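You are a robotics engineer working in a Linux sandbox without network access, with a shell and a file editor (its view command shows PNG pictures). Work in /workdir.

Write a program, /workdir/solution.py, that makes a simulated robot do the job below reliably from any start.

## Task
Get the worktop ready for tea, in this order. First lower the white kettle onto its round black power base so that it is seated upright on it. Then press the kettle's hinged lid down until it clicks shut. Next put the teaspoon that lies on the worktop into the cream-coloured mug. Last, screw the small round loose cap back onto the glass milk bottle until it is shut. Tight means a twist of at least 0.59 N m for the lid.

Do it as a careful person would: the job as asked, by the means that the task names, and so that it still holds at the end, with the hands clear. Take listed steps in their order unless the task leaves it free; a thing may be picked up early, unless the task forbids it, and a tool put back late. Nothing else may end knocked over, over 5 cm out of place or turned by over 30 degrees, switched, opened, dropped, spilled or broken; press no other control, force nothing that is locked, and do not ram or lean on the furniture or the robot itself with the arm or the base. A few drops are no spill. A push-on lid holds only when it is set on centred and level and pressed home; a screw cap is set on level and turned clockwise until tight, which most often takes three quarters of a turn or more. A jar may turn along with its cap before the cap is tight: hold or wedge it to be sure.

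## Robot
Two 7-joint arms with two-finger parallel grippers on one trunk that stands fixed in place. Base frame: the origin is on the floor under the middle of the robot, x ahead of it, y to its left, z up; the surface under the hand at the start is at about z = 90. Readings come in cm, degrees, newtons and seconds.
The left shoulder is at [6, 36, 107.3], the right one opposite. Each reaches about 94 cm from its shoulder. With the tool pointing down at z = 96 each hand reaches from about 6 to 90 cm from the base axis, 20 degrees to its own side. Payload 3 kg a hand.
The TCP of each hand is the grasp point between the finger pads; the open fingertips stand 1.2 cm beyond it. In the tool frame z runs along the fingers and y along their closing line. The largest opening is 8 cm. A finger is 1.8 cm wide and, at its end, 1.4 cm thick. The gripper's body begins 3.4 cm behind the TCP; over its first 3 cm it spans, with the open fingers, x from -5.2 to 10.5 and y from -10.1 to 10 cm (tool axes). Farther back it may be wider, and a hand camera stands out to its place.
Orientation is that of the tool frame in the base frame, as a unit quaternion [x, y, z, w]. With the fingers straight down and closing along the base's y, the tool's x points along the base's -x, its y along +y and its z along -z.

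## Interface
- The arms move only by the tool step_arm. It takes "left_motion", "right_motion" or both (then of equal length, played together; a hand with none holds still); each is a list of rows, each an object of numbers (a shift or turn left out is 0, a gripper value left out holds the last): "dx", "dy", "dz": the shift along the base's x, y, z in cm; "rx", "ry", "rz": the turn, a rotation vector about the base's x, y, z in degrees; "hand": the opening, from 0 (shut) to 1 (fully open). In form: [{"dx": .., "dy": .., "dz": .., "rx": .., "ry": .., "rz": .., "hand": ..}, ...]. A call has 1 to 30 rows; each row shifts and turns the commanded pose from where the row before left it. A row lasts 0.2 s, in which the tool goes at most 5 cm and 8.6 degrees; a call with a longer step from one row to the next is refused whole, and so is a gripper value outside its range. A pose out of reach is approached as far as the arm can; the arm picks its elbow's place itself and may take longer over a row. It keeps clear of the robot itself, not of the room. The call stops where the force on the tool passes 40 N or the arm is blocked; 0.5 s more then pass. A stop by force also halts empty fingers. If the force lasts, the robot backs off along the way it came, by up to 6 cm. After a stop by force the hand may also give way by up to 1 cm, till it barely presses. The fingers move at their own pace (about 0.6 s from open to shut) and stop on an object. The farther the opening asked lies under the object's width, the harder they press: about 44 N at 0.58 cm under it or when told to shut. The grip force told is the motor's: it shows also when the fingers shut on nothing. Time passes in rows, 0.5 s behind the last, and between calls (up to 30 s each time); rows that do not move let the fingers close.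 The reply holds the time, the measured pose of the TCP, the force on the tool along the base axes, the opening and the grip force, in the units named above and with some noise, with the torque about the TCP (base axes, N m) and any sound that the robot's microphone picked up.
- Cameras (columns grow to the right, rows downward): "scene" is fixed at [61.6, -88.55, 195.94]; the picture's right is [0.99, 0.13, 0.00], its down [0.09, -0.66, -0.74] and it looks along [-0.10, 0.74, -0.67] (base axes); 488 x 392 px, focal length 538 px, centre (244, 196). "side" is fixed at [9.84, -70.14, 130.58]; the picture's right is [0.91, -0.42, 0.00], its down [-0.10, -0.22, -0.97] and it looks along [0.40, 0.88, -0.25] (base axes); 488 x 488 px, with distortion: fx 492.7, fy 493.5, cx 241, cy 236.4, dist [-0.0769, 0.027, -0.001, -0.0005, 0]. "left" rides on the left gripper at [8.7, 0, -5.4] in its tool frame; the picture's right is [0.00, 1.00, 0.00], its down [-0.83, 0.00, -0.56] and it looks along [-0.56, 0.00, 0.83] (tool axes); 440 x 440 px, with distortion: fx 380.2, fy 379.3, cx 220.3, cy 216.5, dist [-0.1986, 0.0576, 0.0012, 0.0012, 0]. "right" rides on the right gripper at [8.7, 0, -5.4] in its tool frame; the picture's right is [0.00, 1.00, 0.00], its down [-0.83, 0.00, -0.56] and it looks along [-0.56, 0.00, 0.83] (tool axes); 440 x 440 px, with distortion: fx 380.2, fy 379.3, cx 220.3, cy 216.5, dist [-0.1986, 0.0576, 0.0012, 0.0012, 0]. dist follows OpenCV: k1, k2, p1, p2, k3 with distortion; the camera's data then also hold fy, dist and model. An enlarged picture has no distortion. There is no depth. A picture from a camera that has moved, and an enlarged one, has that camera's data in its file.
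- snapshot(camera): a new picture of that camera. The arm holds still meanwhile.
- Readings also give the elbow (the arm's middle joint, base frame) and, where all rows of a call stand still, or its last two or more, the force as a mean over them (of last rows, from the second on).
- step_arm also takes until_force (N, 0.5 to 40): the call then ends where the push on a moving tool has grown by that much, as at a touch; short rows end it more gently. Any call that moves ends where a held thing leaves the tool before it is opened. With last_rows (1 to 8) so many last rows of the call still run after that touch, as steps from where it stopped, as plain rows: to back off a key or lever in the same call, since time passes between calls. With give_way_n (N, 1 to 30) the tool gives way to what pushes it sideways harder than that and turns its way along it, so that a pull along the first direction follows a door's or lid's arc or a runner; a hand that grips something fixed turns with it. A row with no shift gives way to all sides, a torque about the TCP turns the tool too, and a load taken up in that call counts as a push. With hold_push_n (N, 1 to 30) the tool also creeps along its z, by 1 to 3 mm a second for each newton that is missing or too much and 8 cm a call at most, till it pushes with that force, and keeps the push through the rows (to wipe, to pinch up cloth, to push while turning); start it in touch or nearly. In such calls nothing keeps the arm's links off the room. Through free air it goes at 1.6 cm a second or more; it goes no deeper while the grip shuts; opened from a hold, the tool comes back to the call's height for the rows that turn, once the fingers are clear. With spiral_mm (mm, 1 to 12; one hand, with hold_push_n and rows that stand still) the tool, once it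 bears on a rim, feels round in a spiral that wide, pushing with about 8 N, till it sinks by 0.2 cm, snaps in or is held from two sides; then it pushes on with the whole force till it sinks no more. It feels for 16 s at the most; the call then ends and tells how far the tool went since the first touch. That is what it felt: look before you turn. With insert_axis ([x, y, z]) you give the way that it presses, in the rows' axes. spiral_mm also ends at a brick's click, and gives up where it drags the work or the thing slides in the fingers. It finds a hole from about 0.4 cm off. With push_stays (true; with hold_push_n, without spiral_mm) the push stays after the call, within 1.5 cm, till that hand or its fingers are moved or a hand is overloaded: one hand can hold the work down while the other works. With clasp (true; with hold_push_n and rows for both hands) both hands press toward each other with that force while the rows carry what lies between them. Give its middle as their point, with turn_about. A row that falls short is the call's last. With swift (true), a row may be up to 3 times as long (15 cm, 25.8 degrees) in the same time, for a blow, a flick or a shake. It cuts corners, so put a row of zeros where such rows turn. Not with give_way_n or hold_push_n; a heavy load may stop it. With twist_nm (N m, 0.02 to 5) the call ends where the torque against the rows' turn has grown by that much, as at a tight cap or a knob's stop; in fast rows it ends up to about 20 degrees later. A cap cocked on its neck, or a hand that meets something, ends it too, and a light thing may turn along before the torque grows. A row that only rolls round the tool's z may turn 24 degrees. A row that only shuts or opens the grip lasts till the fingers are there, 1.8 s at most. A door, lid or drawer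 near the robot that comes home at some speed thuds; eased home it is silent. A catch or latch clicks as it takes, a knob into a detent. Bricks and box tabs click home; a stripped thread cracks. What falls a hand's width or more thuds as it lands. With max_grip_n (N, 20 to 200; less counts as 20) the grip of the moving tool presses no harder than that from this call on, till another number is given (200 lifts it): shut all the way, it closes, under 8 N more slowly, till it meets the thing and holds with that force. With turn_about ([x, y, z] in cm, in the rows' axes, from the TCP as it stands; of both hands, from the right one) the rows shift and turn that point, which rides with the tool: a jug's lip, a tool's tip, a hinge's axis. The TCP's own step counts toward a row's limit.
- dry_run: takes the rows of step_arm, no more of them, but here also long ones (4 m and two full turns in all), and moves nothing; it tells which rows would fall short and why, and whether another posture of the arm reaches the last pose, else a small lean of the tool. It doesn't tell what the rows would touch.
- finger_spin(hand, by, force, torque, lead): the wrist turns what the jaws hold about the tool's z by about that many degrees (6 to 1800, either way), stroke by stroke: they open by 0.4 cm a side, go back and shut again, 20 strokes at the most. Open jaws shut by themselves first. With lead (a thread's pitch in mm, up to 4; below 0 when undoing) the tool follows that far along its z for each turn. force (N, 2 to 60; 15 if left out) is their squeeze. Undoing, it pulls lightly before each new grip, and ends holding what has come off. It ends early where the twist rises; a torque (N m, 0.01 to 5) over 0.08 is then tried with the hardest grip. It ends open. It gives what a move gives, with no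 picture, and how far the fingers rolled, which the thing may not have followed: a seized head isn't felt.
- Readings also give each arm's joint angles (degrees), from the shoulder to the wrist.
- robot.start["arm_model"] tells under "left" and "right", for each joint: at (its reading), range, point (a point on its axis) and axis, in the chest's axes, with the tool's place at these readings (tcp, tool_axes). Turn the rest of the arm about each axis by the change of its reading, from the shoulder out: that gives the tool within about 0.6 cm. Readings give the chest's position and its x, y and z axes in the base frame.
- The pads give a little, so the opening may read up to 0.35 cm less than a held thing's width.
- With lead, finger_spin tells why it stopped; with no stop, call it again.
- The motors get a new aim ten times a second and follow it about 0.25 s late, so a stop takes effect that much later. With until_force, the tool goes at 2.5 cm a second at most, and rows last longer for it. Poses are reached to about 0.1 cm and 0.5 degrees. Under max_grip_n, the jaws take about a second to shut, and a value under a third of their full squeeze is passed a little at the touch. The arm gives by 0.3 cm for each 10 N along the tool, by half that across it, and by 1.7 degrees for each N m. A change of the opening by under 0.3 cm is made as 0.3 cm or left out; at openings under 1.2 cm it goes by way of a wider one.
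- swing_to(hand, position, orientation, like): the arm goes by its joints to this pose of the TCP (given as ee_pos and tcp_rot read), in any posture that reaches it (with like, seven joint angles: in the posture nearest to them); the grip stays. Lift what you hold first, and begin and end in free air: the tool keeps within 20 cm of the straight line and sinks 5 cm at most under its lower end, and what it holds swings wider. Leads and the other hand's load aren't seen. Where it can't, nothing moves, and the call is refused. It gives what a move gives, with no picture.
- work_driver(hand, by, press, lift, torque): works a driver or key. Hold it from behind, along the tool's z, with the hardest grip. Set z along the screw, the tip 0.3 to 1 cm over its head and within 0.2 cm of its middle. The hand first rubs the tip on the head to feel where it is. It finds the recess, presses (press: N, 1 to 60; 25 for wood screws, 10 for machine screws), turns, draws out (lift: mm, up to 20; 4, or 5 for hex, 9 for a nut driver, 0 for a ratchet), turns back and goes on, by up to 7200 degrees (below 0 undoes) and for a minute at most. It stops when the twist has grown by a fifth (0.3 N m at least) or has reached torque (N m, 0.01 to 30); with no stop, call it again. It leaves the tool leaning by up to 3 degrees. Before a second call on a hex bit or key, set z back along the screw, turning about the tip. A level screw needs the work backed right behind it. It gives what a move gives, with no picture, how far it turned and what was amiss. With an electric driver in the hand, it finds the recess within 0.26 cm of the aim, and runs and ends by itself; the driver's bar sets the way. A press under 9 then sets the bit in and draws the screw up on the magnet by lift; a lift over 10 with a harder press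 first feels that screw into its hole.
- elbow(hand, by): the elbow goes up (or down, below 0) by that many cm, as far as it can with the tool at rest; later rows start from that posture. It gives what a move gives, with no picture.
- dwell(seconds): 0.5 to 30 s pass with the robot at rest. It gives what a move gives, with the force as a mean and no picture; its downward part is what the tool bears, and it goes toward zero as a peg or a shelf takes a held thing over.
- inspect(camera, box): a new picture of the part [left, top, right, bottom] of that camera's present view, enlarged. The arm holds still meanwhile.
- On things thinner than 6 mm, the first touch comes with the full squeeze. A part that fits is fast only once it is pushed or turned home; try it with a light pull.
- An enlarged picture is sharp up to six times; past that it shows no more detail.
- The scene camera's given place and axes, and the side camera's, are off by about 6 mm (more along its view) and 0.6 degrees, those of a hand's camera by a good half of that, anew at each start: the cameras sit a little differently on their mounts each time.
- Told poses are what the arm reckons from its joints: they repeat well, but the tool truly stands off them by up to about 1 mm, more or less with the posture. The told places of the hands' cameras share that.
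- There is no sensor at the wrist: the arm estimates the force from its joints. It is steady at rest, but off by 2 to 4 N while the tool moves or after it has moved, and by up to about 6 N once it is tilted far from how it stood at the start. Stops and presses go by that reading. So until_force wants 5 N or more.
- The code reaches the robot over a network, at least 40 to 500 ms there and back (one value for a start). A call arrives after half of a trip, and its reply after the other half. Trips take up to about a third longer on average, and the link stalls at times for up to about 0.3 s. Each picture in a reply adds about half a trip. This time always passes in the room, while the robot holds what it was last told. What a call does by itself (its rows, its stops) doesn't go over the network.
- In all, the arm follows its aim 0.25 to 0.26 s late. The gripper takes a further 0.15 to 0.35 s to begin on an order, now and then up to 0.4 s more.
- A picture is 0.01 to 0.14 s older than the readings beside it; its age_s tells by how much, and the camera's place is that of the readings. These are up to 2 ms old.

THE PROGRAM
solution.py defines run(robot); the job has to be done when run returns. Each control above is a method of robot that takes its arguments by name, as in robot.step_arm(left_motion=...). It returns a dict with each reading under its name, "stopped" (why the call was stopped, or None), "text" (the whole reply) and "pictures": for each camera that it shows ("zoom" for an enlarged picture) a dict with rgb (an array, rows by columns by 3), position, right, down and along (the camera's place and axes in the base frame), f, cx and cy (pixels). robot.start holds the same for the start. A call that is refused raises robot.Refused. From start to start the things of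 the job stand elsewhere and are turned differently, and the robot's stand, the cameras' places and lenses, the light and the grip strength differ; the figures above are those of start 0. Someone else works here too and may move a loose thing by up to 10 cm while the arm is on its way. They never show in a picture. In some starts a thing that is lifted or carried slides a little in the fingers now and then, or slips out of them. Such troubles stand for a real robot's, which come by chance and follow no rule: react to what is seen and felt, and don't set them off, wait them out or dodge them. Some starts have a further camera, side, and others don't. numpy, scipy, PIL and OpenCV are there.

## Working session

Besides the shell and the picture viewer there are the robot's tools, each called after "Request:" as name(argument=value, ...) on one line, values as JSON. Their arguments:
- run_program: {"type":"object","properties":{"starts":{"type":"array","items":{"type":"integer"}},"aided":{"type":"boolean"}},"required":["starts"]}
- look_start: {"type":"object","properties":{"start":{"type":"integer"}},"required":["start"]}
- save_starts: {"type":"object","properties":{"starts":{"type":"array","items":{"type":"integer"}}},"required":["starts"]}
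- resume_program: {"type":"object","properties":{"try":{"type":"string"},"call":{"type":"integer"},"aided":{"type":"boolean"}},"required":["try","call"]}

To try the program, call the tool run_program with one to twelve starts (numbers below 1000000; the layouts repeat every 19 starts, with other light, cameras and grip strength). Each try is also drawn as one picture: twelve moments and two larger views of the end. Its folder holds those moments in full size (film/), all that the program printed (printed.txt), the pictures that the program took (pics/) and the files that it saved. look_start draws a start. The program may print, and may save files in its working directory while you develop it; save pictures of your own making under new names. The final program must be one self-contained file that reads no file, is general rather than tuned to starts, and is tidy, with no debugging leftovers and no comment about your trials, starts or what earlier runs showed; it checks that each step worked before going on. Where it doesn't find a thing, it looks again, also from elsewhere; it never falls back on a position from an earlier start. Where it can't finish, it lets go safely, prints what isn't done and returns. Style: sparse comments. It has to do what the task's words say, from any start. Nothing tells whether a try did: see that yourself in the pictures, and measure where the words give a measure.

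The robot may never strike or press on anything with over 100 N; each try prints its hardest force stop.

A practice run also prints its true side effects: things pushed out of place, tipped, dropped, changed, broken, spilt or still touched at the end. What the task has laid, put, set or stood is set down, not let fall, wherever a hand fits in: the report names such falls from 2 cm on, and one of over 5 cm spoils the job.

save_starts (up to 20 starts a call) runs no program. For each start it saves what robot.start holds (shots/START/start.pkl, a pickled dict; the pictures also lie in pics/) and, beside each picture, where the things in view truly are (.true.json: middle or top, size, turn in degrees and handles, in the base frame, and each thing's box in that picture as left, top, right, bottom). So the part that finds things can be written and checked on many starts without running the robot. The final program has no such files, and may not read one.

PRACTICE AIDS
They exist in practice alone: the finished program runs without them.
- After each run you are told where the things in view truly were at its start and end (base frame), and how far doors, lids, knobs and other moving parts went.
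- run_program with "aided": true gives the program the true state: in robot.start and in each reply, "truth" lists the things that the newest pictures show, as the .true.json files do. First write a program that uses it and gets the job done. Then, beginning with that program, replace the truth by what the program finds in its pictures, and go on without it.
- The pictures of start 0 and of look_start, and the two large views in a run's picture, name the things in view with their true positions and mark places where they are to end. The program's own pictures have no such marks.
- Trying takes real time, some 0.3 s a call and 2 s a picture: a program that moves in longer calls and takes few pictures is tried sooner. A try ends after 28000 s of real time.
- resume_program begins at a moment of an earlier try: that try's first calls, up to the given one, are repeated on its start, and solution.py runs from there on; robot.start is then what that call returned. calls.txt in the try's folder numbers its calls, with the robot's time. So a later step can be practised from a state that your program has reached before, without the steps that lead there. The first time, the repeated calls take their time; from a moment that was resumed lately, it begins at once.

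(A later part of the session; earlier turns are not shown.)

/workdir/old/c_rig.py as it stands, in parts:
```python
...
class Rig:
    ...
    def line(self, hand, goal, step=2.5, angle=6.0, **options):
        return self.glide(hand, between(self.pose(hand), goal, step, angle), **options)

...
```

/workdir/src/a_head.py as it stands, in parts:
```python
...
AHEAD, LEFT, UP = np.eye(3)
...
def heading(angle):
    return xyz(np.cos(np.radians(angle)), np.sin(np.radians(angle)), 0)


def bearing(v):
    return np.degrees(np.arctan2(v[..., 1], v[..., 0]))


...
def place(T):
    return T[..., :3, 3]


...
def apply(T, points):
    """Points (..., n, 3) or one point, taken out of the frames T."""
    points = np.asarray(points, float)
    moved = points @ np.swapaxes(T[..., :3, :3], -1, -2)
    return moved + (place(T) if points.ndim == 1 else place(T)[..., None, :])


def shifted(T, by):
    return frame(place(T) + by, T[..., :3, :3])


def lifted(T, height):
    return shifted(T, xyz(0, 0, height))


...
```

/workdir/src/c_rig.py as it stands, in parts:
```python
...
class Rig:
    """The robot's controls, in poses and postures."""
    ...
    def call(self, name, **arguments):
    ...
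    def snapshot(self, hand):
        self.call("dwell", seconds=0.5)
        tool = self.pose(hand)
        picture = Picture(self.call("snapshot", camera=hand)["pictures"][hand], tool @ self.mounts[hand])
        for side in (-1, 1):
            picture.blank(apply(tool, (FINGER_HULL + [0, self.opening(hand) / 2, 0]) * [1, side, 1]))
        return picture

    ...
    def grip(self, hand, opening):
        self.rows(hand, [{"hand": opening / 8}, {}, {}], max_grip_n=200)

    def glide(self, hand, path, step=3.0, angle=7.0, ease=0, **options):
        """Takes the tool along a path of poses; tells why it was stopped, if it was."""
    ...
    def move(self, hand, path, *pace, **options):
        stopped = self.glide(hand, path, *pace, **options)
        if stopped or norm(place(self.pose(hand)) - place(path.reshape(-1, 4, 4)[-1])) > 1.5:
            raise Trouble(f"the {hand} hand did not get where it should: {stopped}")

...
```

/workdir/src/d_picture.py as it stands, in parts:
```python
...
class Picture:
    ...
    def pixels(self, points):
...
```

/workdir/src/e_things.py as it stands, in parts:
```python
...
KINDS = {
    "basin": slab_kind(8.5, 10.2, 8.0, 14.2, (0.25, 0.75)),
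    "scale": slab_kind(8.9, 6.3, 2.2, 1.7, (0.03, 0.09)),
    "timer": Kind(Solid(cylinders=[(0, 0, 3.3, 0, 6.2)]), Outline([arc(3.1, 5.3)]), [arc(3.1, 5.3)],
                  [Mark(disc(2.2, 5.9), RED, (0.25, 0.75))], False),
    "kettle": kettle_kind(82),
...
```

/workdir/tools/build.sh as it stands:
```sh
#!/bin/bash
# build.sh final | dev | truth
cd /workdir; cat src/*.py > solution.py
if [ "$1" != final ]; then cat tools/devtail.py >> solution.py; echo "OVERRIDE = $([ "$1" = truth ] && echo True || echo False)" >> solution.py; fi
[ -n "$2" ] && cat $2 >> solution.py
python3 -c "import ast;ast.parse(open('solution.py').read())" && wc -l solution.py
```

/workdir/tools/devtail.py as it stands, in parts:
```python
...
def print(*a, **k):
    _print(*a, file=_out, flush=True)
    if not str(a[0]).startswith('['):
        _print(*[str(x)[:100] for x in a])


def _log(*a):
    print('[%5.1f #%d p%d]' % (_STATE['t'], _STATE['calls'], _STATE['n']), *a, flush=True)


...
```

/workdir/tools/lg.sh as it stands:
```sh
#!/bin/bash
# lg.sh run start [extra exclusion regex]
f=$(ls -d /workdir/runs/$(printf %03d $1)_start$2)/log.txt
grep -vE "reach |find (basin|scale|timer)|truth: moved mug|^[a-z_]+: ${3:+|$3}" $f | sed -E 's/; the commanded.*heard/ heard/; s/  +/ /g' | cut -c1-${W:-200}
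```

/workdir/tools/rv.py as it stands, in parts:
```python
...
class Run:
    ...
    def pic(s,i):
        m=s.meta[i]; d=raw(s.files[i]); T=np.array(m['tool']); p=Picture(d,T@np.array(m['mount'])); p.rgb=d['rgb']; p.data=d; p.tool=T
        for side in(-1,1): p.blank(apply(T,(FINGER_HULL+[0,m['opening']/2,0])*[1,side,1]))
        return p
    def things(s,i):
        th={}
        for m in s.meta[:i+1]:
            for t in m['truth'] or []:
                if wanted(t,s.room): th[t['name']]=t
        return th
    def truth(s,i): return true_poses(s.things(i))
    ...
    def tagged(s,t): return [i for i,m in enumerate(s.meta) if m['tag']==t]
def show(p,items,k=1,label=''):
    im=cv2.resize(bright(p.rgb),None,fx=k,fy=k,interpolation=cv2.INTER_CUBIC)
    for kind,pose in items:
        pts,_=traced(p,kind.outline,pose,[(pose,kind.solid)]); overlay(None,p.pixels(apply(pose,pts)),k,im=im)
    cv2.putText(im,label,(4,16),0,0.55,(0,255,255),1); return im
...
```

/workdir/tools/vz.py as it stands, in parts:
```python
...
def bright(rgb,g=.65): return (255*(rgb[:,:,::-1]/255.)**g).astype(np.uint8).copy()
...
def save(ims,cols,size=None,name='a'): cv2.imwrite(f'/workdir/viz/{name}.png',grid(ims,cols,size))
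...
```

Request:
run_program(starts=[9], aided=true)

```text
start 9: the program crashed; ended at 349 s after 178 calls; force stops 0; side effects: none; picture: runs/033_start9/film.png
truly, at the start (base frame, cm): kettle middle [45.2, 48.2, 99.8], turned -91.0 degrees; kettle base top [98.3, 44.5, 91.7], turned -139.0 degrees; kettle lid middle [45.2, 46.1, 115.6], turned to 81.8 degrees (shut 0.0, open 82.0); teaspoon middle [43.4, 5.7, 90.7], turned -69.0 degrees; mug middle [55.8, 10.2, 94.7], turned 50.0 degrees; glass milk bottle middle [67.4, -1.3, 99.4], turned -1.0 degrees; kettle switch middle [35.5, 46.1, 92.2], turned to 0.0 degrees (shut 0.0, open 14.0); dial middle [69.0, 53.0, 94.8], turned to 0.0 degrees (shut 0.0, open 355.0)
truly, at the end (base frame, cm): kettle middle [95.1, 44.1, 101.4], turned -173.0 degrees; kettle base top [98.3, 44.5, 91.7], turned -139.0 degrees; kettle lid middle [92.9, 43.7, 117.2], turned to 81.9 degrees (shut 0.0, open 82.0); teaspoon middle [43.4, 5.7, 90.7], turned -69.0 degrees; mug middle [55.8, 10.2, 94.7], turned 50.0 degrees; glass milk bottle middle [67.4, -1.3, 99.4], turned -1.0 degrees; kettle base middle [98.3, 44.5, 91.1], turned -119.0 degrees; kettle switch middle [91.5, 53.4, 93.8], turned to 0.0 degrees (shut 0.0, open 14.0); kettle base plug middle [108.8, 26.0, 107.0], turned -90.0 degrees; kitchen scale middle [75.5, 20.0, 90.9], turned -90.0 degrees; kettle base cord middle [105.5, 26.2, 94.0]; dial middle [69.0, 53.0, 94.8], turned to 0.0 degrees (shut 0.0, open 355.0); kitchen timer middle [69.0, 53.0, 91.7], turned -75.0 degrees; measuring jug middle [98.0, 7.0, 97.2], turned -120.0 degrees; kitchen scale tare button middle [66.9, 14.5, 91.9], slid to -0.0 (shut 0.0, open 0.2)
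truly, parts that move: kettle lid turns from 0 (shut) to 82 (open) degrees: 81.8 at the start, 81.7 to 82 on the way, 81.9 at the end; kettle switch turns from 0 (shut) to 14 (open) degrees: 0 at the start, 0 to 0 on the way, 0 at the end; dial turns from 0 (shut) to 355 (open) degrees: 0 at the start, 0 to 0 on the way, 0 at the end; kitchen scale tare button slides from 0 (shut) to 2 (open) mm: -0 at the start, -0 to -0 on the way, -0 at the end
Traceback (most recent call last):
  File "solution.py", line 2044, in run
    tea.carry('left', 'kettle', tea.seatings('left', lambda _: tea.at['kettle']), land)
    ~~~~~~~~~^^^^^^^^^^^^^^^^^^^^^^^^^^^^^^^^^^^^^^^^^^^^^^^^^^^^^^^^^^^^^^^^^^^^^^^^^^
  File "solution.py", line 1770, in <lambda>
    setattr(cls, name, lambda self, *a, **k: f(old, self, *a, **k))
                                             ~^^^^^^^^^^^^^^^^^^^^
  File "solution.py", line 1955, in _
    return old(self, hand, name, plans, *a, **k)
  File "solution.py", line 1269, in carry
    return (land or self.stand)(hand, name, track[-1] @ held)
           ~~~~~~~~~~~~~~~~~~~~^^^^^^^^^^^^^^^^^^^^^^^^^^^^^^
  File "solution.py", line 2043, in land
    _log('probe', d, az, '%.2f' % h, place(_true('kettle')) - place(_true('base')), _T['kettle']['tilt'], _T['kettle base']['top'])
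                                                                                                          ~~~~~~~~~~~~~~~~~^^^^^^^
KeyError: 'top'
```

```bash
cd /workdir && W=330 tools/lg.sh 33 9 "find |set_down"
```

```text
[ 4.0 #4 p2] room [109.15 61.68 90. ] 0.2175353146529995
[ 44.6 #21 p7] surveyed; room [109.7 61.43 90. ] -0.1644365487675494 None
[ 77.6 #37 p11] grip left 2.46 51.1 [ 45.32 42.7 107.95]
[ 86.8 #45 p14] RESULT x 8.55 az 62 inner False 2.45 1 2.45 1
[110.8 #56 p16] grip left 2.67 50.6 [ 45.35 41.88 107.93]
[119.7 #64 p19] RESULT x 9.2 az 62 inner False 2.59 5 2.59 4
[143.8 #75 p21] grip left 2.67 50.7 [ 45.41 40.87 107.89]
[153.0 #83 p24] RESULT x 9.6 az 62 inner False 2.58 5 2.58 4
[182.8 #95 p26] grip left 2.62 51.0 [ 44.92 40.18 107.99]
[191.8 #103 p29] RESULT x 9.6 az 55 inner True 2.58 5 2.58 3
[220.7 #115 p31] grip left 2.42 51.2 [ 44.55 40.29 107.89]
[229.9 #123 p34] RESULT x 8.55 az 70 inner False 2.40 3 2.40 2
[253.3 #134 p36] grip left 2.69 50.0 [ 44.35 39.73 107.93]
[262.3 #142 p39] RESULT x 9.4 az 55 inner False 2.61 5 2.61 4
[279.1 #149 p40] carry kettle left from [45.13 48.57 90. ] yaw [ -97. -173.] to [98.27 44.52 91.7 ] lift 1.3 3.7 open 4.6
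[299.0 #155 p41] confirm kettle 0.62 err [-0.09 0.07 0. ] yaw -0.0 tilt 0
[304.2 #158 p42] confirm kettle 0.79 err [-0.12 0.02 0. ] yaw 0.2 tilt 0
[309.6 #160 p42] grip left 2.43 51.2 [ 44.31 39.56 107.92]
[336.3 #174 p43] kettle {'name': 'kettle', 'centre': [95.2, 44.0, 103.6], 'size': [21.9, 15.6, 19.6], 'yaw': -174.0, 'tilt': 0, 'foot_top_z': [93.8, 113.4], 'handles': [[85.9, 42.9, 105.1]]} {'name': 'kettle base', 'centre': [98.3, 44.5, 91.1], 'size': [17.9, 17.9, 2.3], 'yaw': -119.0, 'tilt': 0, 'foot_top_z': [90.0, 92.3]}
[348.7 #178 p43] legs 14:7.4/2.43/1 13:8.1/2.43/0 13:10.1/2.43/0 12:9.9/2.43/0 14:8.0/2.43/0 12:10.2/2.43/0 20:9.3/2.43/0 38:8.9/2.43/0 36:9.2/2.43/0 37:11.9/2.43/0 37:9.7/2.43/0 38:11.0/2.43/0
```

```bash
cd /workdir && sed -n 168,180p runs/033_start9/calls.txt | cut -c1-150; cat > extra/probe.py <<'EOF'


def run(robot):
    rig = Rig.__new__(Rig)
    rig.robot, rig.read = robot, dict(robot.start)
    rig.call('dwell', seconds=0.5)
    robot.snapshot(camera='left')
    rig.call('dwell', seconds=0.5)
    hand = 'left'
    def th(n): return next(t for t in rig.read['truth'] if t['name'] == n)
    def kp():
        t = th('kettle'); return np.array(t['centre']) - 3.1 * heading(t['yaw']) - [0, 0, 9.8]
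    B = np.array([98.3, 44.5, 91.7])
    tool = shifted(rig.pose(hand), B - kp())
    for d, az in ((0, 0), (0.4, 90), (0.8, 90), (1.2, 90), (2, 90), (3, 90), (0.4, 270), (0.8, 270), (1.2, 270), (2, 270), (0.5, 180), (1, 180), (2, 180), (0.5, 0), (1, 0), (1.2, 200)):
        pose = shifted(tool, d * heading(az))
        rig.move(hand, np.array([lifted(rig.pose(hand), 0.5), lifted(pose, 2)]), 0.5, ease=1)
        rig.glide(hand, lifted(pose, -1.0), 0.2, until_force=13.3)
        h = place(rig.pose(hand))[2] - place(tool)[2]
        _log('probe', d, az, '%.2f' % h, kp() - B, th('kettle')['tilt'], th('kettle base').get('centre'), rig.read['left_force'])
    rig.grip(hand, 4.6)
    _log('released', kp() - B, th('kettle')['tilt'])
EOF
tools/build.sh dev extra/probe.py
```

```text
168 326.3 s step_arm
169 328.4 s step_arm
170 330.8 s step_arm
171 332.9 s step_arm
172 334.9 s step_arm
173 336.3 s dwell
174 336.8 s snapshot
175 338.5 s step_arm
176 342.6 s step_arm
177 345.2 s step_arm
178 348.7 s step_arm
2008 solution.py
```

Request:
resume_program(try="033_start9", call=174, aided=true)

```text
start 9: the program ran to its end; ended at 441 s after 36 calls; force stops 0; side effects: none; picture: runs/034_start9/film.png
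truly, at the start (base frame, cm): kettle middle [45.2, 48.2, 99.8], turned -91.0 degrees; kettle base top [98.3, 44.5, 91.7], turned -139.0 degrees; kettle lid middle [45.2, 46.1, 115.6], turned to 81.8 degrees (shut 0.0, open 82.0); teaspoon middle [43.4, 5.7, 90.7], turned -69.0 degrees; mug middle [55.8, 10.2, 94.7], turned 50.0 degrees; glass milk bottle middle [67.4, -1.3, 99.4], turned -1.0 degrees; kettle switch middle [35.5, 46.1, 92.2], turned to 0.0 degrees (shut 0.0, open 14.0); dial middle [69.0, 53.0, 94.8], turned to 0.0 degrees (shut 0.0, open 355.0)
truly, at the end (base frame, cm): kettle middle [94.9, 44.1, 101.4], turned -176.0 degrees; kettle base top [98.3, 44.5, 91.7], turned -139.0 degrees; kettle lid middle [92.7, 43.9, 117.2], turned to 82.0 degrees (shut 0.0, open 82.0); teaspoon middle [43.4, 5.7, 90.7], turned -69.0 degrees; mug middle [55.8, 10.2, 94.7], turned 50.0 degrees; glass milk bottle middle [67.4, -1.3, 99.4], turned -1.0 degrees; kettle switch middle [91.8, 53.6, 93.8], turned to 0.0 degrees (shut 0.0, open 14.0); kettle base middle [98.3, 44.5, 91.1], turned -119.0 degrees; kettle base plug middle [108.8, 26.0, 107.0], turned -90.0 degrees; dial middle [69.0, 53.0, 94.8], turned to 0.0 degrees (shut 0.0, open 355.0); kitchen timer middle [69.0, 53.0, 91.7], turned -75.0 degrees; kettle base cord middle [105.5, 26.2, 94.0]; kitchen scale middle [75.5, 20.0, 90.9], turned -90.0 degrees; measuring jug middle [98.0, 7.0, 97.2], turned -120.0 degrees; kitchen scale tare button middle [66.9, 14.5, 91.9], slid to -0.0 (shut 0.0, open 0.2)
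truly, parts that move: kettle lid turns from 0 (shut) to 82 (open) degrees: 81.8 at the start, 81.7 to 82 on the way, 82 at the end; kettle switch turns from 0 (shut) to 14 (open) degrees: 0 at the start, 0 to 0 on the way, 0 at the end; dial turns from 0 (shut) to 355 (open) degrees: 0 at the start, 0 to 0 on the way, 0 at the end; kitchen scale tare button slides from 0 (shut) to 2 (open) mm: -0 at the start, -0 to -0 on the way, -0 at the end
```

```bash
cd /workdir && W=330 tools/lg.sh 34 9 "find |set_down|stopped"
```

```text
[345.9 #4 p0] probe 0 0 -0.10 [-0.02 0.02 -0.1 ] 0 None [-4.2, -1.6, -2.8]
[352.1 #6 p0] probe 0.4 90 -0.11 [-0.02 0.42 -0.1 ] 1 None [-2.9, -1.0, -3.8]
[358.3 #8 p0] probe 0.8 90 -0.10 [0.08 0.62 0. ] 1 None [-5.2, -2.6, -4.2]
[364.6 #10 p0] probe 1.2 90 -0.05 [0.19 1.17 0.2 ] 3 None [-4.9, -3.3, -2.5]
[370.3 #12 p0] probe 2 90 0.33 [0.09 2.07 0.4 ] 2 None [-3.6, -4.1, -2.8]
[375.9 #14 p0] probe 3 90 0.48 [-0.01 2.97 0.6 ] 2 None [-5.5, -2.8, -3.5]
[382.8 #16 p0] probe 0.4 270 -0.05 [ 0.09 -0.33 0. ] 2 None [-4.7, -2.3, -4.7]
[389.0 #18 p0] probe 0.8 270 -0.06 [ 0.09 -0.63 0. ] 2 None [-4.9, 0.1, -5.4]
[395.3 #20 p0] probe 1.2 270 -0.01 [ 0.09 -0.93 0.1 ] 2 None [-5.0, -0.9, -5.0]
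[400.8 #22 p0] probe 2 270 0.56 [ 0.09 -2.13 0.7 ] 2 None [-4.1, -2.2, -4.9]
[406.9 #24 p0] probe 0.5 180 -0.06 [-0.51 -0.03 0.1 ] 2 None [-5.7, -2.1, -2.1]
[413.2 #26 p0] probe 1 180 -0.09 [-0.91 -0.08 0. ] 2 None [-3.0, -1.5, -5.3]
[418.5 #28 p0] probe 2 180 0.67 [-1.91 0.07 0.7 ] 2 None [-4.6, -1.5, -4.0]
[425.2 #30 p0] probe 0.5 0 -0.08 [ 0.59 -0.18 0. ] 2 None [-5.9, 1.3, -5.2]
[431.4 #32 p0] probe 1 0 0.07 [1.09 0.07 0.2 ] 2 None [-7.5, -2.6, -6.2]
[437.7 #34 p0] probe 1.2 200 -0.11 [-0.91 -0.33 0.1 ] 2 None [-2.2, 0.4, -1.9]
[440.7 #35 p0] released [-0.31 -0.18 -0.1 ] 0
```

```bash
cd /workdir && W=200 tools/lg.sh 26 18 "set_down" | head -50; python3 - <<'EOF'
import sys; sys.path.insert(0,'/workdir/tools')
from rv import *
R=Run(26,18)
for i in range(0,20):
    print(i,R.meta[i]['tag'],R.meta[i]['t'],[(t['name'],t.get('centre',t.get('top')),t.get('yaw'),t.get('tilt')) for t in R.meta[i]['truth'] if t['name'] in('kettle','kettle base')])
EOF
```

```text
[ 3.5 #4 p2] room [110.74 62.55 90. ] 0.6445775195221761
[ 3.5 #4 p2] ===== seat_kettle
[ 23.2 #20 p7] find kettle 0.64 err [-0.2 0.41 0. ] yaw 1.7 tilt 0
[ 23.2 #20 p7] find base 0.60 err [0.47 0.11 0. ] yaw -0.0 tilt None
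[ 23.2 #20 p7] find mug 0.67 err [0.26 0.34 0. ] yaw -1.9 tilt 0
[ 23.2 #20 p7] find bottle 0.39 err [0.17 0.14 0. ] yaw -0.0 tilt 0
[ 23.2 #20 p7] find cap 0.59 err [-0.03 0.33 0. ] yaw 0.0 tilt 0
[ 23.2 #20 p7] find spoon 0.40 err [0.06 0.47 0. ] yaw -1.4 tilt 0
[ 37.4 #22 p7] surveyed; room [109.63 61.99 90. ] 0.35809862195676445 None
[ 43.6 #26 p8] find base 0.64 err [-0. 0.03 0. ] yaw -0.0 tilt 0
[ 48.9 #29 p9] find kettle 0.60 err [-0.05 0.43 0. ] yaw 0.2 tilt 0
[ 48.9 #29 p9] carry kettle left from [49.65 38.83 90. ] yaw [ -90. -107.] to [95.4 52.13 91.7 ] lift 7.8 7.8 open 4.6
[ 69.2 #36 p10] confirm kettle 0.77 err [-0.07 0.4 0. ] yaw 1.0 tilt 0
[ 74.0 #39 p11] confirm kettle 0.69 err [0. 0.33 0. ] yaw 0.6 tilt 0
[ 79.6 #41 p11] grip left 2.49 48.2 [ 49.8 29.73 107.94]
[166.2 #72 p11] legs 79:12.5/2.49/1 78:10.8/2.49/0 78:8.1/2.49/1 78:9.9/2.49/0 77:11.1/2.47/2 79:9.1/2.47/2 78:10.6/2.45/3 77:10.3/2.45/2 80:10.4/2.45/3 77:11.0/2.45/2 79:9.7/2.45/2
[166.2 #72 p11] TROUBLE the base's recess is not to be felt
[166.2 #72 p11] ===== seat_kettle
[193.3 #90 p16] find kettle 0.65 err [-0.06 -0.02 0. ] yaw -0.0 tilt 0
[193.3 #90 p16] find base 0.66 err [-0.17 -0.18 0. ] yaw -0.0 tilt None
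[193.3 #90 p16] find mug 0.66 err [-0.3 0.09 0. ] yaw -3.8 tilt 0
[193.3 #90 p16] find bottle 0.47 err [-0.3 -0.15 0. ] yaw -0.0 tilt 0
[193.3 #90 p16] find cap 0.63 err [-0.22 -0.24 0. ] yaw 0.0 tilt 0
[193.3 #90 p16] find spoon 0.39 err [-0.2 -0.28 0. ] yaw 1.6 tilt 0
[208.5 #93 p16] surveyed; room [109.43 61.49 90. ] -0.11936620731892163 None
[214.0 #97 p17] find base 0.62 err [0.26 0.05 0. ] yaw -0.0 tilt 0
[218.8 #100 p18] find kettle 0.48 err [0.04 0.16 0. ] yaw 0.7 tilt 0
[218.8 #100 p18] carry kettle left from [48.67 38.75 90. ] yaw [ -84. -105.] to [96.16 51.15 91.7 ] lift 11.0 11.0 open 4.6
[236.3 #108 p19] confirm kettle 0.61 err [0.09 0.12 0. ] yaw -0.7 tilt 0
[240.9 #111 p20] confirm kettle 0.55 err [0.07 0.12 0. ] yaw -1.2 tilt 0
[246.1 #113 p20] grip left 2.55 48.0 [ 49.33 29.75 107.98]
[248.9 #114 p20] truth: kettle lid 81.8 -> -0.0
[248.9 #114 p20] step_arm stopped: heard: click
[284.0 #127 p20] step_arm stopped: stopped in row 26 (left hand): the force on the tool changed by as much as was asked heard: None
[289.0 #129 p20] legs 110:11.8/2.49/42 110:11.9/2.47/42 110:9.9/2.47/42 110:9.9/2.47/42 111:9.2/2.47/42 110:9.8/2.47/42 110:9.1/2.47/42 111:9.4/2.45/42 116:-1.1/2.45/46
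[289.0 #129 p20] TROUBLE the left hand did not get where it should: None
[289.0 #129 p20] ===== seat_kettle
[295.3 #131 p20] swing_to stopped: heard: thud
[312.4 #145 p25] find kettle 0.03 err [ 34.75 -49.9 4.7 ] yaw -173.9 tilt 96 XXX
[312.4 #145 p25] find base 0.55 err [-0.14 -0.2 0. ] yaw -0.0 tilt None
[312.4 #145 p25] find mug 0.11 err [-1.04 -1.94 3.1 ] yaw -130.2 tilt 89 XXX
[312.4 #145 p25] find bottle 0.43 err [-0.12 -0.22 0. ] yaw -0.0 tilt 0
[312.4 #145 p25] find cap 0.60 err [-0.31 -0.15 0. ] yaw 0.0 tilt 0
[312.4 #145 p25] find spoon 0.40 err [-0.35 -0.25 0. ] yaw -2.0 tilt 0
[341.3 #160 p30] find kettle 0.10 err [-11.94 7.05 4.7 ] yaw 49.7 tilt 96 XXX
[341.3 #160 p30] find mug 0.11 err [-1.15 -1.71 3.1 ] yaw -128.4 tilt 89 XXX
[365.2 #175 p35] find kettle 0.06 err [-11.92 6.82 4.7 ] yaw 48.5 tilt 96 XXX
[365.2 #175 p35] find mug 0.06 err [-1.17 -1.71 3.1 ] yaw -128.7 tilt 89 XXX
[380.2 #178 p35] surveyed; room [109.63 61.44 90. ] -0.11936620731892163 None
[386.0 #182 p36] find base 0.49 err [0.21 0.3 0. ] yaw -0.0 tilt 0
0  1.7 [('kettle', [49.7, 35.3, 99.8], -90.0, 0), ('kettle base', [95.4, 52.1, 91.7], 37.0, None)]
1  3.5 [('kettle', [49.7, 35.3, 99.8], -90.0, 0), ('kettle base', [95.4, 52.1, 91.7], 37.0, None)]
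2 survey 7.6 [('kettle', [49.7, 35.3, 99.8], -90.0, 0), ('kettle base', [95.4, 52.1, 91.7], 37.0, None)]
3 survey 11.2 [('kettle', [49.7, 35.3, 99.8], -90.0, 0), ('kettle base', [95.4, 52.1, 91.7], 37.0, None)]
4 survey 16.1 [('kettle', [49.7, 35.3, 99.8], -90.0, 0), ('kettle base', [95.4, 52.1, 91.7], 37.0, None)]
5 survey 20.0 [('kettle', [49.7, 35.3, 99.8], -90.0, 0), ('kettle base', [95.4, 52.1, 91.7], 37.0, None)]
6 survey 23.2 [('kettle', [49.7, 35.3, 99.8], -90.0, 0), ('kettle base', [95.4, 52.1, 91.7], 37.0, None)]
7 locate base 43.6 [('kettle', [49.7, 35.3, 99.8], -90.0, 0), ('kettle base', [95.4, 52.1, 91.7], 37.0, None), ('kettle base', [95.4, 52.1, 91.1], 57.0, 0)]
8 locate kettle 48.9 [('kettle', [49.7, 35.3, 99.8], -90.0, 0), ('kettle base', [95.4, 52.1, 91.7], 37.0, None)]
9 confirm kettle 69.2 [('kettle', [49.7, 35.3, 99.8], -90.0, 0), ('kettle base', [95.4, 52.1, 91.7], 37.0, None)]
10 confirm kettle 74.0 [('kettle', [49.7, 35.3, 99.8], -90.0, 0), ('kettle base', [95.4, 52.1, 91.7], 37.0, None)]
11 survey 177.2 [('kettle', [48.9, 35.5, 99.8], -85.0, 0), ('kettle base', [95.9, 51.1, 91.7], 40.0, None)]
12 survey 181.4 [('kettle', [48.9, 35.5, 99.8], -85.0, 0), ('kettle base', [95.9, 51.1, 91.7], 40.0, None)]
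13 survey 185.3 [('kettle', [48.9, 35.5, 99.8], -85.0, 0), ('kettle base', [95.9, 51.1, 91.7], 40.0, None)]
14 survey 188.6 [('kettle', [48.9, 35.5, 99.8], -85.0, 0), ('kettle base', [95.9, 51.1, 91.7], 40.0, None)]
15 survey 193.3 [('kettle', [48.9, 35.5, 99.8], -85.0, 0), ('kettle base', [95.9, 51.1, 91.7], 40.0, None)]
16 locate base 214.0 [('kettle', [48.9, 35.5, 99.8], -85.0, 0), ('kettle base', [95.9, 51.1, 91.7], 40.0, None), ('kettle base', [95.9, 51.1, 91.1], 60.0, 0)]
17 locate kettle 218.8 [('kettle', [48.9, 35.5, 99.8], -85.0, 0), ('kettle base', [95.9, 51.1, 91.7], 40.0, None)]
18 confirm kettle 236.3 [('kettle', [48.9, 35.5, 99.8], -85.0, 0), ('kettle base', [95.9, 51.1, 91.7], 40.0, None)]
19 confirm kettle 240.9 [('kettle', [48.9, 35.5, 99.8], -85.0, 0), ('kettle base', [95.9, 51.1, 91.7], 40.0, None)]
```

```bash
cd /workdir && W=200 tools/lg.sh 18 8 | awk '/===== shut_lid/{exit} {print}' | tail -12; python3 - <<'EOF'
import sys; sys.path.insert(0,'/workdir/tools')
from rv import *
R=Run(18,8)
last=None
for i in range(0,26):
    x=[(t['name'],t.get('centre',t.get('top')),t.get('yaw'),t.get('tilt'),t.get('foot_top_z')) for t in R.meta[i]['truth'] if t['name'] in('kettle','kettle base','kettle base cord')]
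    if x!=last: print(i,R.meta[i]['tag'],R.meta[i]['t'],x)
    last=x
for s in range(19): print(s, truth(s)['kettle base'].get('top',truth(s)['kettle base'].get('centre')),end='; ')
EOF
```

```text
[ 47.5 #28 p9] find kettle 0.45 err [0.01 0.01 0. ] yaw -0.3 tilt 0
[ 47.5 #28 p9] carry kettle left from [47.71 35.24 90. ] yaw [117. 3.] to [52.79 39.45 90. ] lift 2.2 grasp z [ 0.31 0.08 -0.95] [ 0. 6.05 17.9 ]
[ 73.4 #33 p10] confirm kettle 0.40 err [ 0.54 -0.03 0. ] yaw 3.1 tilt 0
[ 80.2 #35 p10] grip left 0.3 45.0 [ 42.41 32.52 107.95]
[ 94.4 #39 p10] set_down left 0.02 [-1.2, 1.6, -5.1] [0.17, 0.39, 0.13] 0.3
[103.4 #46 p11] find kettle 0.48 err [-0.1 0.12 0. ] yaw 0.5 tilt 0
[103.4 #46 p11] carry kettle left from [54.01 45.38 90. ] yaw [ 4. -84.] to [96.7 46.1 91.5] lift 3.8 grasp z [-0.33 0.94 0. ] [ 9. 0. 18.]
[116.3 #52 p12] confirm kettle 0.62 err [-0.27 0.31 0. ] yaw -0.6 tilt 0
[123.1 #54 p12] grip left 2.55 44.6 [ 62.99 45.99 107.92]
[138.0 #58 p12] set_down left 0.53 [1.3, 4.1, -5.1] [-0.53, 0.14, -0.27] 2.55
seat 0.5300000000000011
[143.6 #62 p13] confirm kettle 0.30 FAILED; expected err [ 0.13 0.33 -0.1 ] yaw -1.7 tilt 2
0  1.5 [('kettle', [46.3, 38.0, 99.8], 117.0, 0, [90.0, 109.6]), ('kettle base', [96.7, 46.1, 92.0], -110.0, None, None)]
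7 locate base 43.4 [('kettle', [46.3, 38.0, 99.8], 117.0, 0, [90.0, 109.6]), ('kettle base', [96.7, 46.1, 92.0], -110.0, None, None), ('kettle base', [96.7, 46.1, 91.5], -90.0, 3, [89.8, 93.2]), ('kettle base cord', [105.9, 30.9, 93.3], None, None, None)]
8 locate kettle 47.5 [('kettle', [46.3, 38.0, 99.8], 117.0, 0, [90.0, 109.6]), ('kettle base', [96.7, 46.1, 92.0], -110.0, None, None)]
10 locate kettle 103.4 [('kettle', [57.1, 45.6, 99.8], 4.0, 0, [90.0, 109.6]), ('kettle base', [96.7, 46.1, 92.0], -110.0, None, None)]
11 confirm kettle 116.3 [('kettle', [57.1, 45.6, 99.8], 4.0, 0, [90.0, 109.6]), ('kettle base', [96.7, 46.1, 92.0], -110.0, None, None), ('kettle base', [96.7, 46.1, 91.5], -90.0, 3, [89.8, 93.2]), ('kettle base cord', [105.9, 30.9, 93.3], None, None, None)]
12 confirm kettle 143.6 [('kettle', [97.0, 42.7, 101.7], -82.0, 2, [91.6, 111.8]), ('kettle base', [96.6, 46.1, 92.0], -110.0, None, None), ('kettle base cord', [105.9, 30.9, 93.3], None, None, None), ('kettle base', [96.7, 46.1, 91.5], -90.0, 2, [89.9, 93.1])]
13 locate kettle 161.2 [('kettle', [97.0, 42.7, 101.7], -82.0, 2, [91.6, 111.8]), ('kettle base', [96.6, 46.1, 92.0], -110.0, None, None), ('kettle base', [96.7, 46.1, 91.5], -90.0, 2, [89.9, 93.0])]
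14 survey 170.8 [('kettle', [97.0, 42.7, 101.7], -82.0, 2, [91.6, 111.8]), ('kettle base', [96.6, 46.1, 92.0], -110.0, None, None)]
0 [85.2, 36.8, 91.7]; 1 [97.9, 49.1, 91.7]; 2 [92.0, 57.0, 91.7]; 3 [90.4, 42.6, 91.7]; 4 [89.4, 36.2, 91.7]; 5 [57.0, 98.2, 91.7]; 6 [94.9, 40.0, 91.7]; 7 [98.9, 45.3, 91.7]; 8 [96.7, 46.1, 92.0]; 9 [98.3, 44.5, 91.7]; 10 [98.4, 29.0, 92.1]; 11 [98.2, 47.1, 91.7]; 12 [95.8, 41.3, 91.7]; 13 [92.6, 44.6, 91.7]; 14 [93.8, 44.9, 91.7]; 15 [47.0, 103.3, 91.7]; 16 [83.7, 36.5, 91.7]; 17 [94.5, 41.4, 91.7]; 18 [95.4, 52.1, 91.7]; 
```

```bash
cd /workdir && for d in runs/018_* runs/025_* runs/026_*; do python3 - $d <<'EOF'
import sys,re
L=open(sys.argv[1]+'/log.txt').read().split('\n')
for i,l in enumerate(L):
    if 'FAILED' in l or 'no longer' in l and 'TROUBLE' in l:
        print(sys.argv[1][5:],l[:140]); 
EOF
done | awk '{c[$1]++; if (c[$1]<=3) print}'
```

```text
018_start1 [328.5 #167 p37] confirm mug -0.04 FAILED; expected err [-31.39   8.22   0.  ] yaw 19.0 tilt 0 XXX
018_start1 [381.0 #199 p45] confirm spoon -0.08 FAILED; expected err [-16.5  31.6 139.3] yaw 100.0 tilt 18 XXX
018_start1 [501.4 #265 p58] confirm cap 0.14 FAILED; expected err [ 0.05 -0.06 -0.04] yaw -0.0 tilt 0
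018_start10 [ 90.1 #44 p11] confirm kettle 0.25 FAILED; expected err [ 0.12 -0.02  0.3 ] yaw -0.9 tilt 3
018_start10 [193.3 #102 p22] confirm mug -0.00 FAILED; expected err [0. 0. 0.] yaw 0.0 tilt 0
018_start10 [300.0 #162 p33] confirm cap 0.39 FAILED; expected err [0. 0. 0.] yaw 0.0 tilt 0
018_start2 [208.6 #101 p22] confirm spoon 0.38 FAILED; expected err [0. 0. 0.] yaw 0.0 tilt 0
018_start2 [225.3 #112 p24] confirm mug 0.00 FAILED; expected err [0. 0. 0.] yaw 0.0 tilt 0
018_start2 [331.4 #171 p35] confirm cap 0.40 FAILED; expected err [0. 0. 0.] yaw 0.0 tilt 0
018_start3 [256.3 #116 p24] confirm mug -0.04 FAILED; expected err [0. 0. 0.] yaw 0.0 tilt 0
018_start4 [ 89.8 #43 p11] confirm kettle -0.02 FAILED; expected err [-1.86  7.13  3.2 ] yaw 18.9 tilt 54 XXX
018_start4 [272.5 #141 p30] confirm mug 0.12 FAILED; expected err [0. 0. 0.] yaw 0.0 tilt 0
018_start4 [343.7 #178 p38] confirm spoon 0.14 FAILED; expected err [0. 0. 0.] yaw 0.0 tilt 102
018_start5 [225.5 #107 p22] confirm spoon 0.38 FAILED; expected err [0. 0. 0.] yaw 0.0 tilt 0
018_start5 [311.7 #157 p33] confirm mug -0.03 FAILED; expected err [0. 0. 0.] yaw 0.0 tilt 0
018_start5 [531.9 #272 p54] confirm cap 0.29 FAILED; expected err [0. 0. 0.] yaw 0.0 tilt 0
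018_start6 [271.0 #115 p24] confirm mug -0.01 FAILED; expected err [0. 0. 0.] yaw 0.0 tilt 0
018_start6 [386.3 #168 p34] confirm bottle 0.27 FAILED; expected err [ 0.03 -0.04  0.  ] yaw -0.0 tilt 0
018_start6 [401.1 #175 p35] confirm cap 0.36 FAILED; expected err [0. 0. 0.] yaw 0.0 tilt 0
018_start7 [209.1 #99 p22] confirm mug 0.00 FAILED; expected err [0. 0. 0.] yaw 0.0 tilt 0
018_start7 [303.1 #147 p32] confirm cap 0.34 FAILED; expected err [0. 0. 0.] yaw 0.0 tilt 0
018_start7 [326.1 #161 p35] confirm cap 0.40 FAILED; expected err [ 0.03 -0.02 -0.03] yaw 0.0 tilt 0
018_start8 [143.6 #62 p13] confirm kettle 0.30 FAILED; expected err [ 0.13  0.33 -0.1 ] yaw -1.7 tilt 2
018_start8 [235.7 #115 p24] confirm mug -0.02 FAILED; expected err [0. 0. 0.] yaw 0.0 tilt 0
018_start8 [334.8 #171 p34] confirm bottle 0.14 FAILED; expected err [-0.01  0.01  0.  ] yaw 0.0 tilt 0
018_start9 [223.0 #99 p22] confirm mug 0.02 FAILED; expected err [0. 0. 0.] yaw 0.0 tilt 0
025_start0 [305.2 #130 p26] confirm mug 0.19 FAILED; expected err [-0.1  -0.06  0.  ] yaw -5.6 tilt 0
025_start0 [332.6 #137 p26] TROUBLE the mug is no longer where it was
025_start0 [429.7 #181 p36] confirm mug 0.21 FAILED; expected err [-0.    0.14  0.  ] yaw -0.3 tilt 0
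025_start4 [470.1 #276 p66] TROUBLE the mug is no longer where it was
025_start4 [838.7 #528 p143] TROUBLE the mug is no longer where it was
025_start7 [237.0 #111 p22] confirm mug 0.00 FAILED; expected err [ 0.07 -0.17  0.  ] yaw 28.8 tilt 0
025_start7 [266.5 #120 p22] TROUBLE the mug is no longer where it was
025_start7 [361.8 #166 p32] confirm mug -0.01 FAILED; expected err [ 0.06 -0.12  0.  ] yaw -2.2 tilt 0
026_start13 [128.7 #61 p14] TROUBLE the kettle is no longer where it was
026_start13 [184.8 #89 p22] TROUBLE the kettle is no longer where it was
026_start13 [288.1 #147 p40] TROUBLE the kettle is no longer where it was
026_start15 [185.1 #104 p22] confirm spoon 0.16 FAILED; expected err [ 20.01 -33.11   0.  ] yaw 89.8 tilt 0 XXX
026_start15 [185.1 #104 p22] TROUBLE the spoon is no longer where it was
026_start16 [316.9 #194 p43] TROUBLE the spoon is no longer where it was
026_start16 [452.7 #289 p71] TROUBLE the spoon is no longer where it was
026_start18 [401.2 #192 p39] TROUBLE the kettle is no longer where it was
026_start18 [523.0 #257 p58] TROUBLE the kettle is no longer where it was
026_start18 [642.4 #320 p77] TROUBLE the kettle is no longer where it was
```

```bash
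cd /workdir && cat exp/pp.py; python3 - <<'EOF'
import sys; sys.path.insert(0,'/workdir/tools')
from rv import *
ims=[]
for r,s in((32,6),(33,9)):
    R=Run(r,s); g=R.tagged('gripped')
    for i in (g[0],g[1],g[-1]) if r==32 else (g[0],g[1],g[3]):
        K=R.truth(i)['kettle']; p=R.pic(i); held=inv(K)@p.tool
        ims.append(show(p,[(KINDS['kettle'],K)],1,f'{r} p{i} grip'))
        j=i+(1 if r==32 else 2); q=R.pic(j)
        ims.append(show(q,[(KINDS['kettle'],q.tool@inv(held))],1,f"p{j} tilt {R.things(j)['kettle']['tilt']}"))
save(ims,4)
EOF
```

```text
import sys; sys.path.insert(0,'/workdir/tools')
from rv import *
ims=[]
for a in sys.argv[2:]:
    r,s,i=map(int,a.split(',')); R=Run(r,s); p=R.pic(i-1); im=bright(p.rgb); cv2.putText(im,'%s %s %.2f'%(a,R.meta[i-1]['tag'],R.meta[i-1]['opening']),(4,16),0,0.55,(0,255,255),1); ims.append(im)
save(ims,int(sys.argv[1]))
```

View /workdir/viz/a.png

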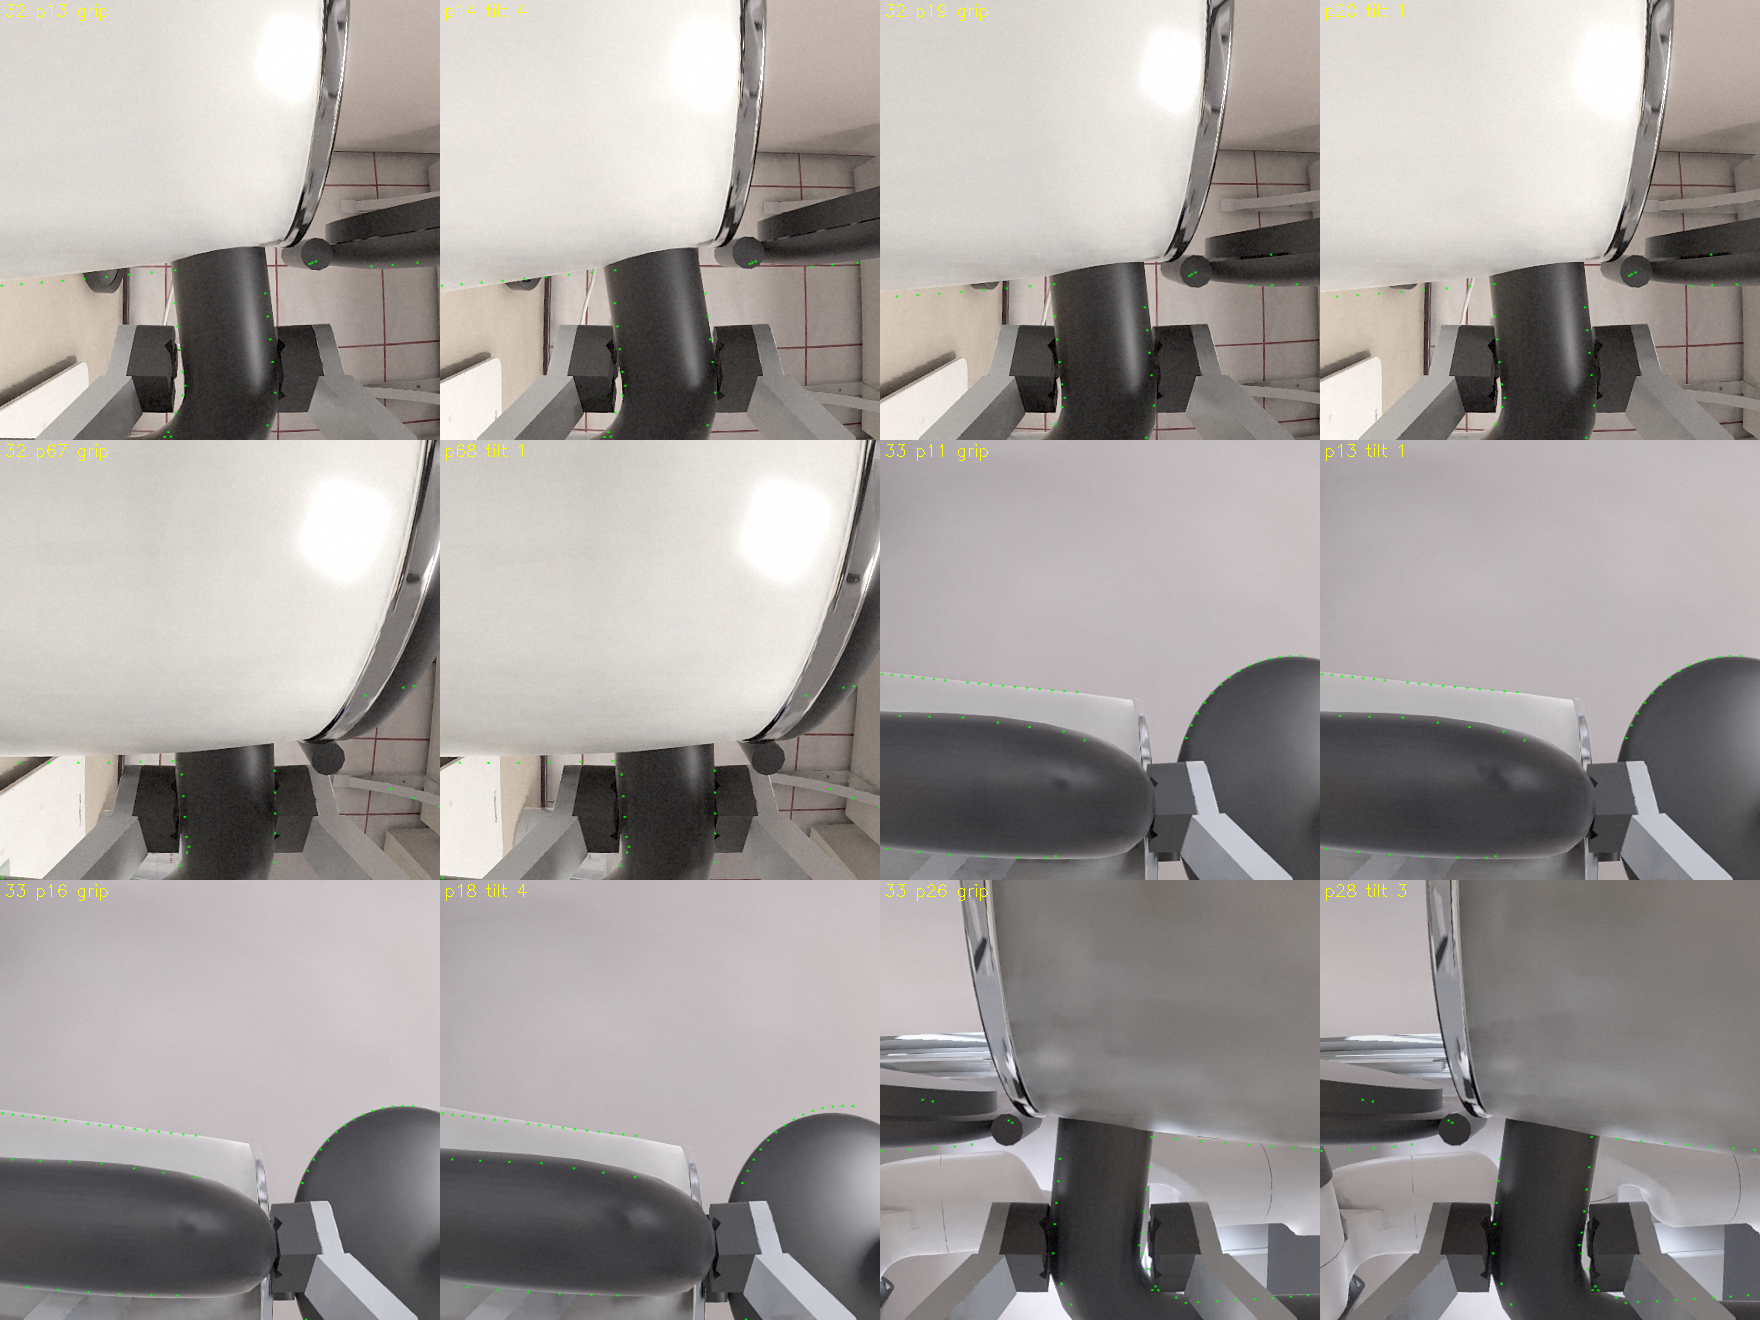

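```bash
cd /workdir && cat > exp/band.py <<'EOF'
import sys; sys.path.insert(0,'/workdir/tools')
from rv import *
ims=[]
for r,s,ks in((32,6,(1,2,6,7)),(33,9,(3,))):
    R=Run(r,s); g=R.tagged('gripped')
    for k in ks:
        i=g[k]; K=R.truth(i)['kettle']; p=R.pic(i); eye=apply(inv(K),p.eye); a0=bearing(eye)
        # unwrap the wall: azimuth x height on the cone
        A,Z=np.meshgrid(a0+np.arange(-70,70,0.35),np.arange(21,16.5,-0.025))
        P=6.12*heading(A)+Z[...,None]*UP
        m=p.pixels(apply(K,P)).astype(np.float32); im=bright(cv2.remap(p.rgb,m,None,cv2.INTER_CUBIC))
        for z in np.arange(17,21,0.5):
            y=int((21-z)/0.025); cv2.line(im,(0,y),(30,y),(0,255,255),1); cv2.putText(im,'%g'%z,(32,y+3),0,0.35,(0,0,255),1)
        cv2.putText(im,'%.0f eye %s'%(a0,eye),(70,12),0,0.4,(0,0,255),1)
        ims.append(im)
save(ims,3)
EOF
python3 exp/band.py
```

```text
(no output)
```

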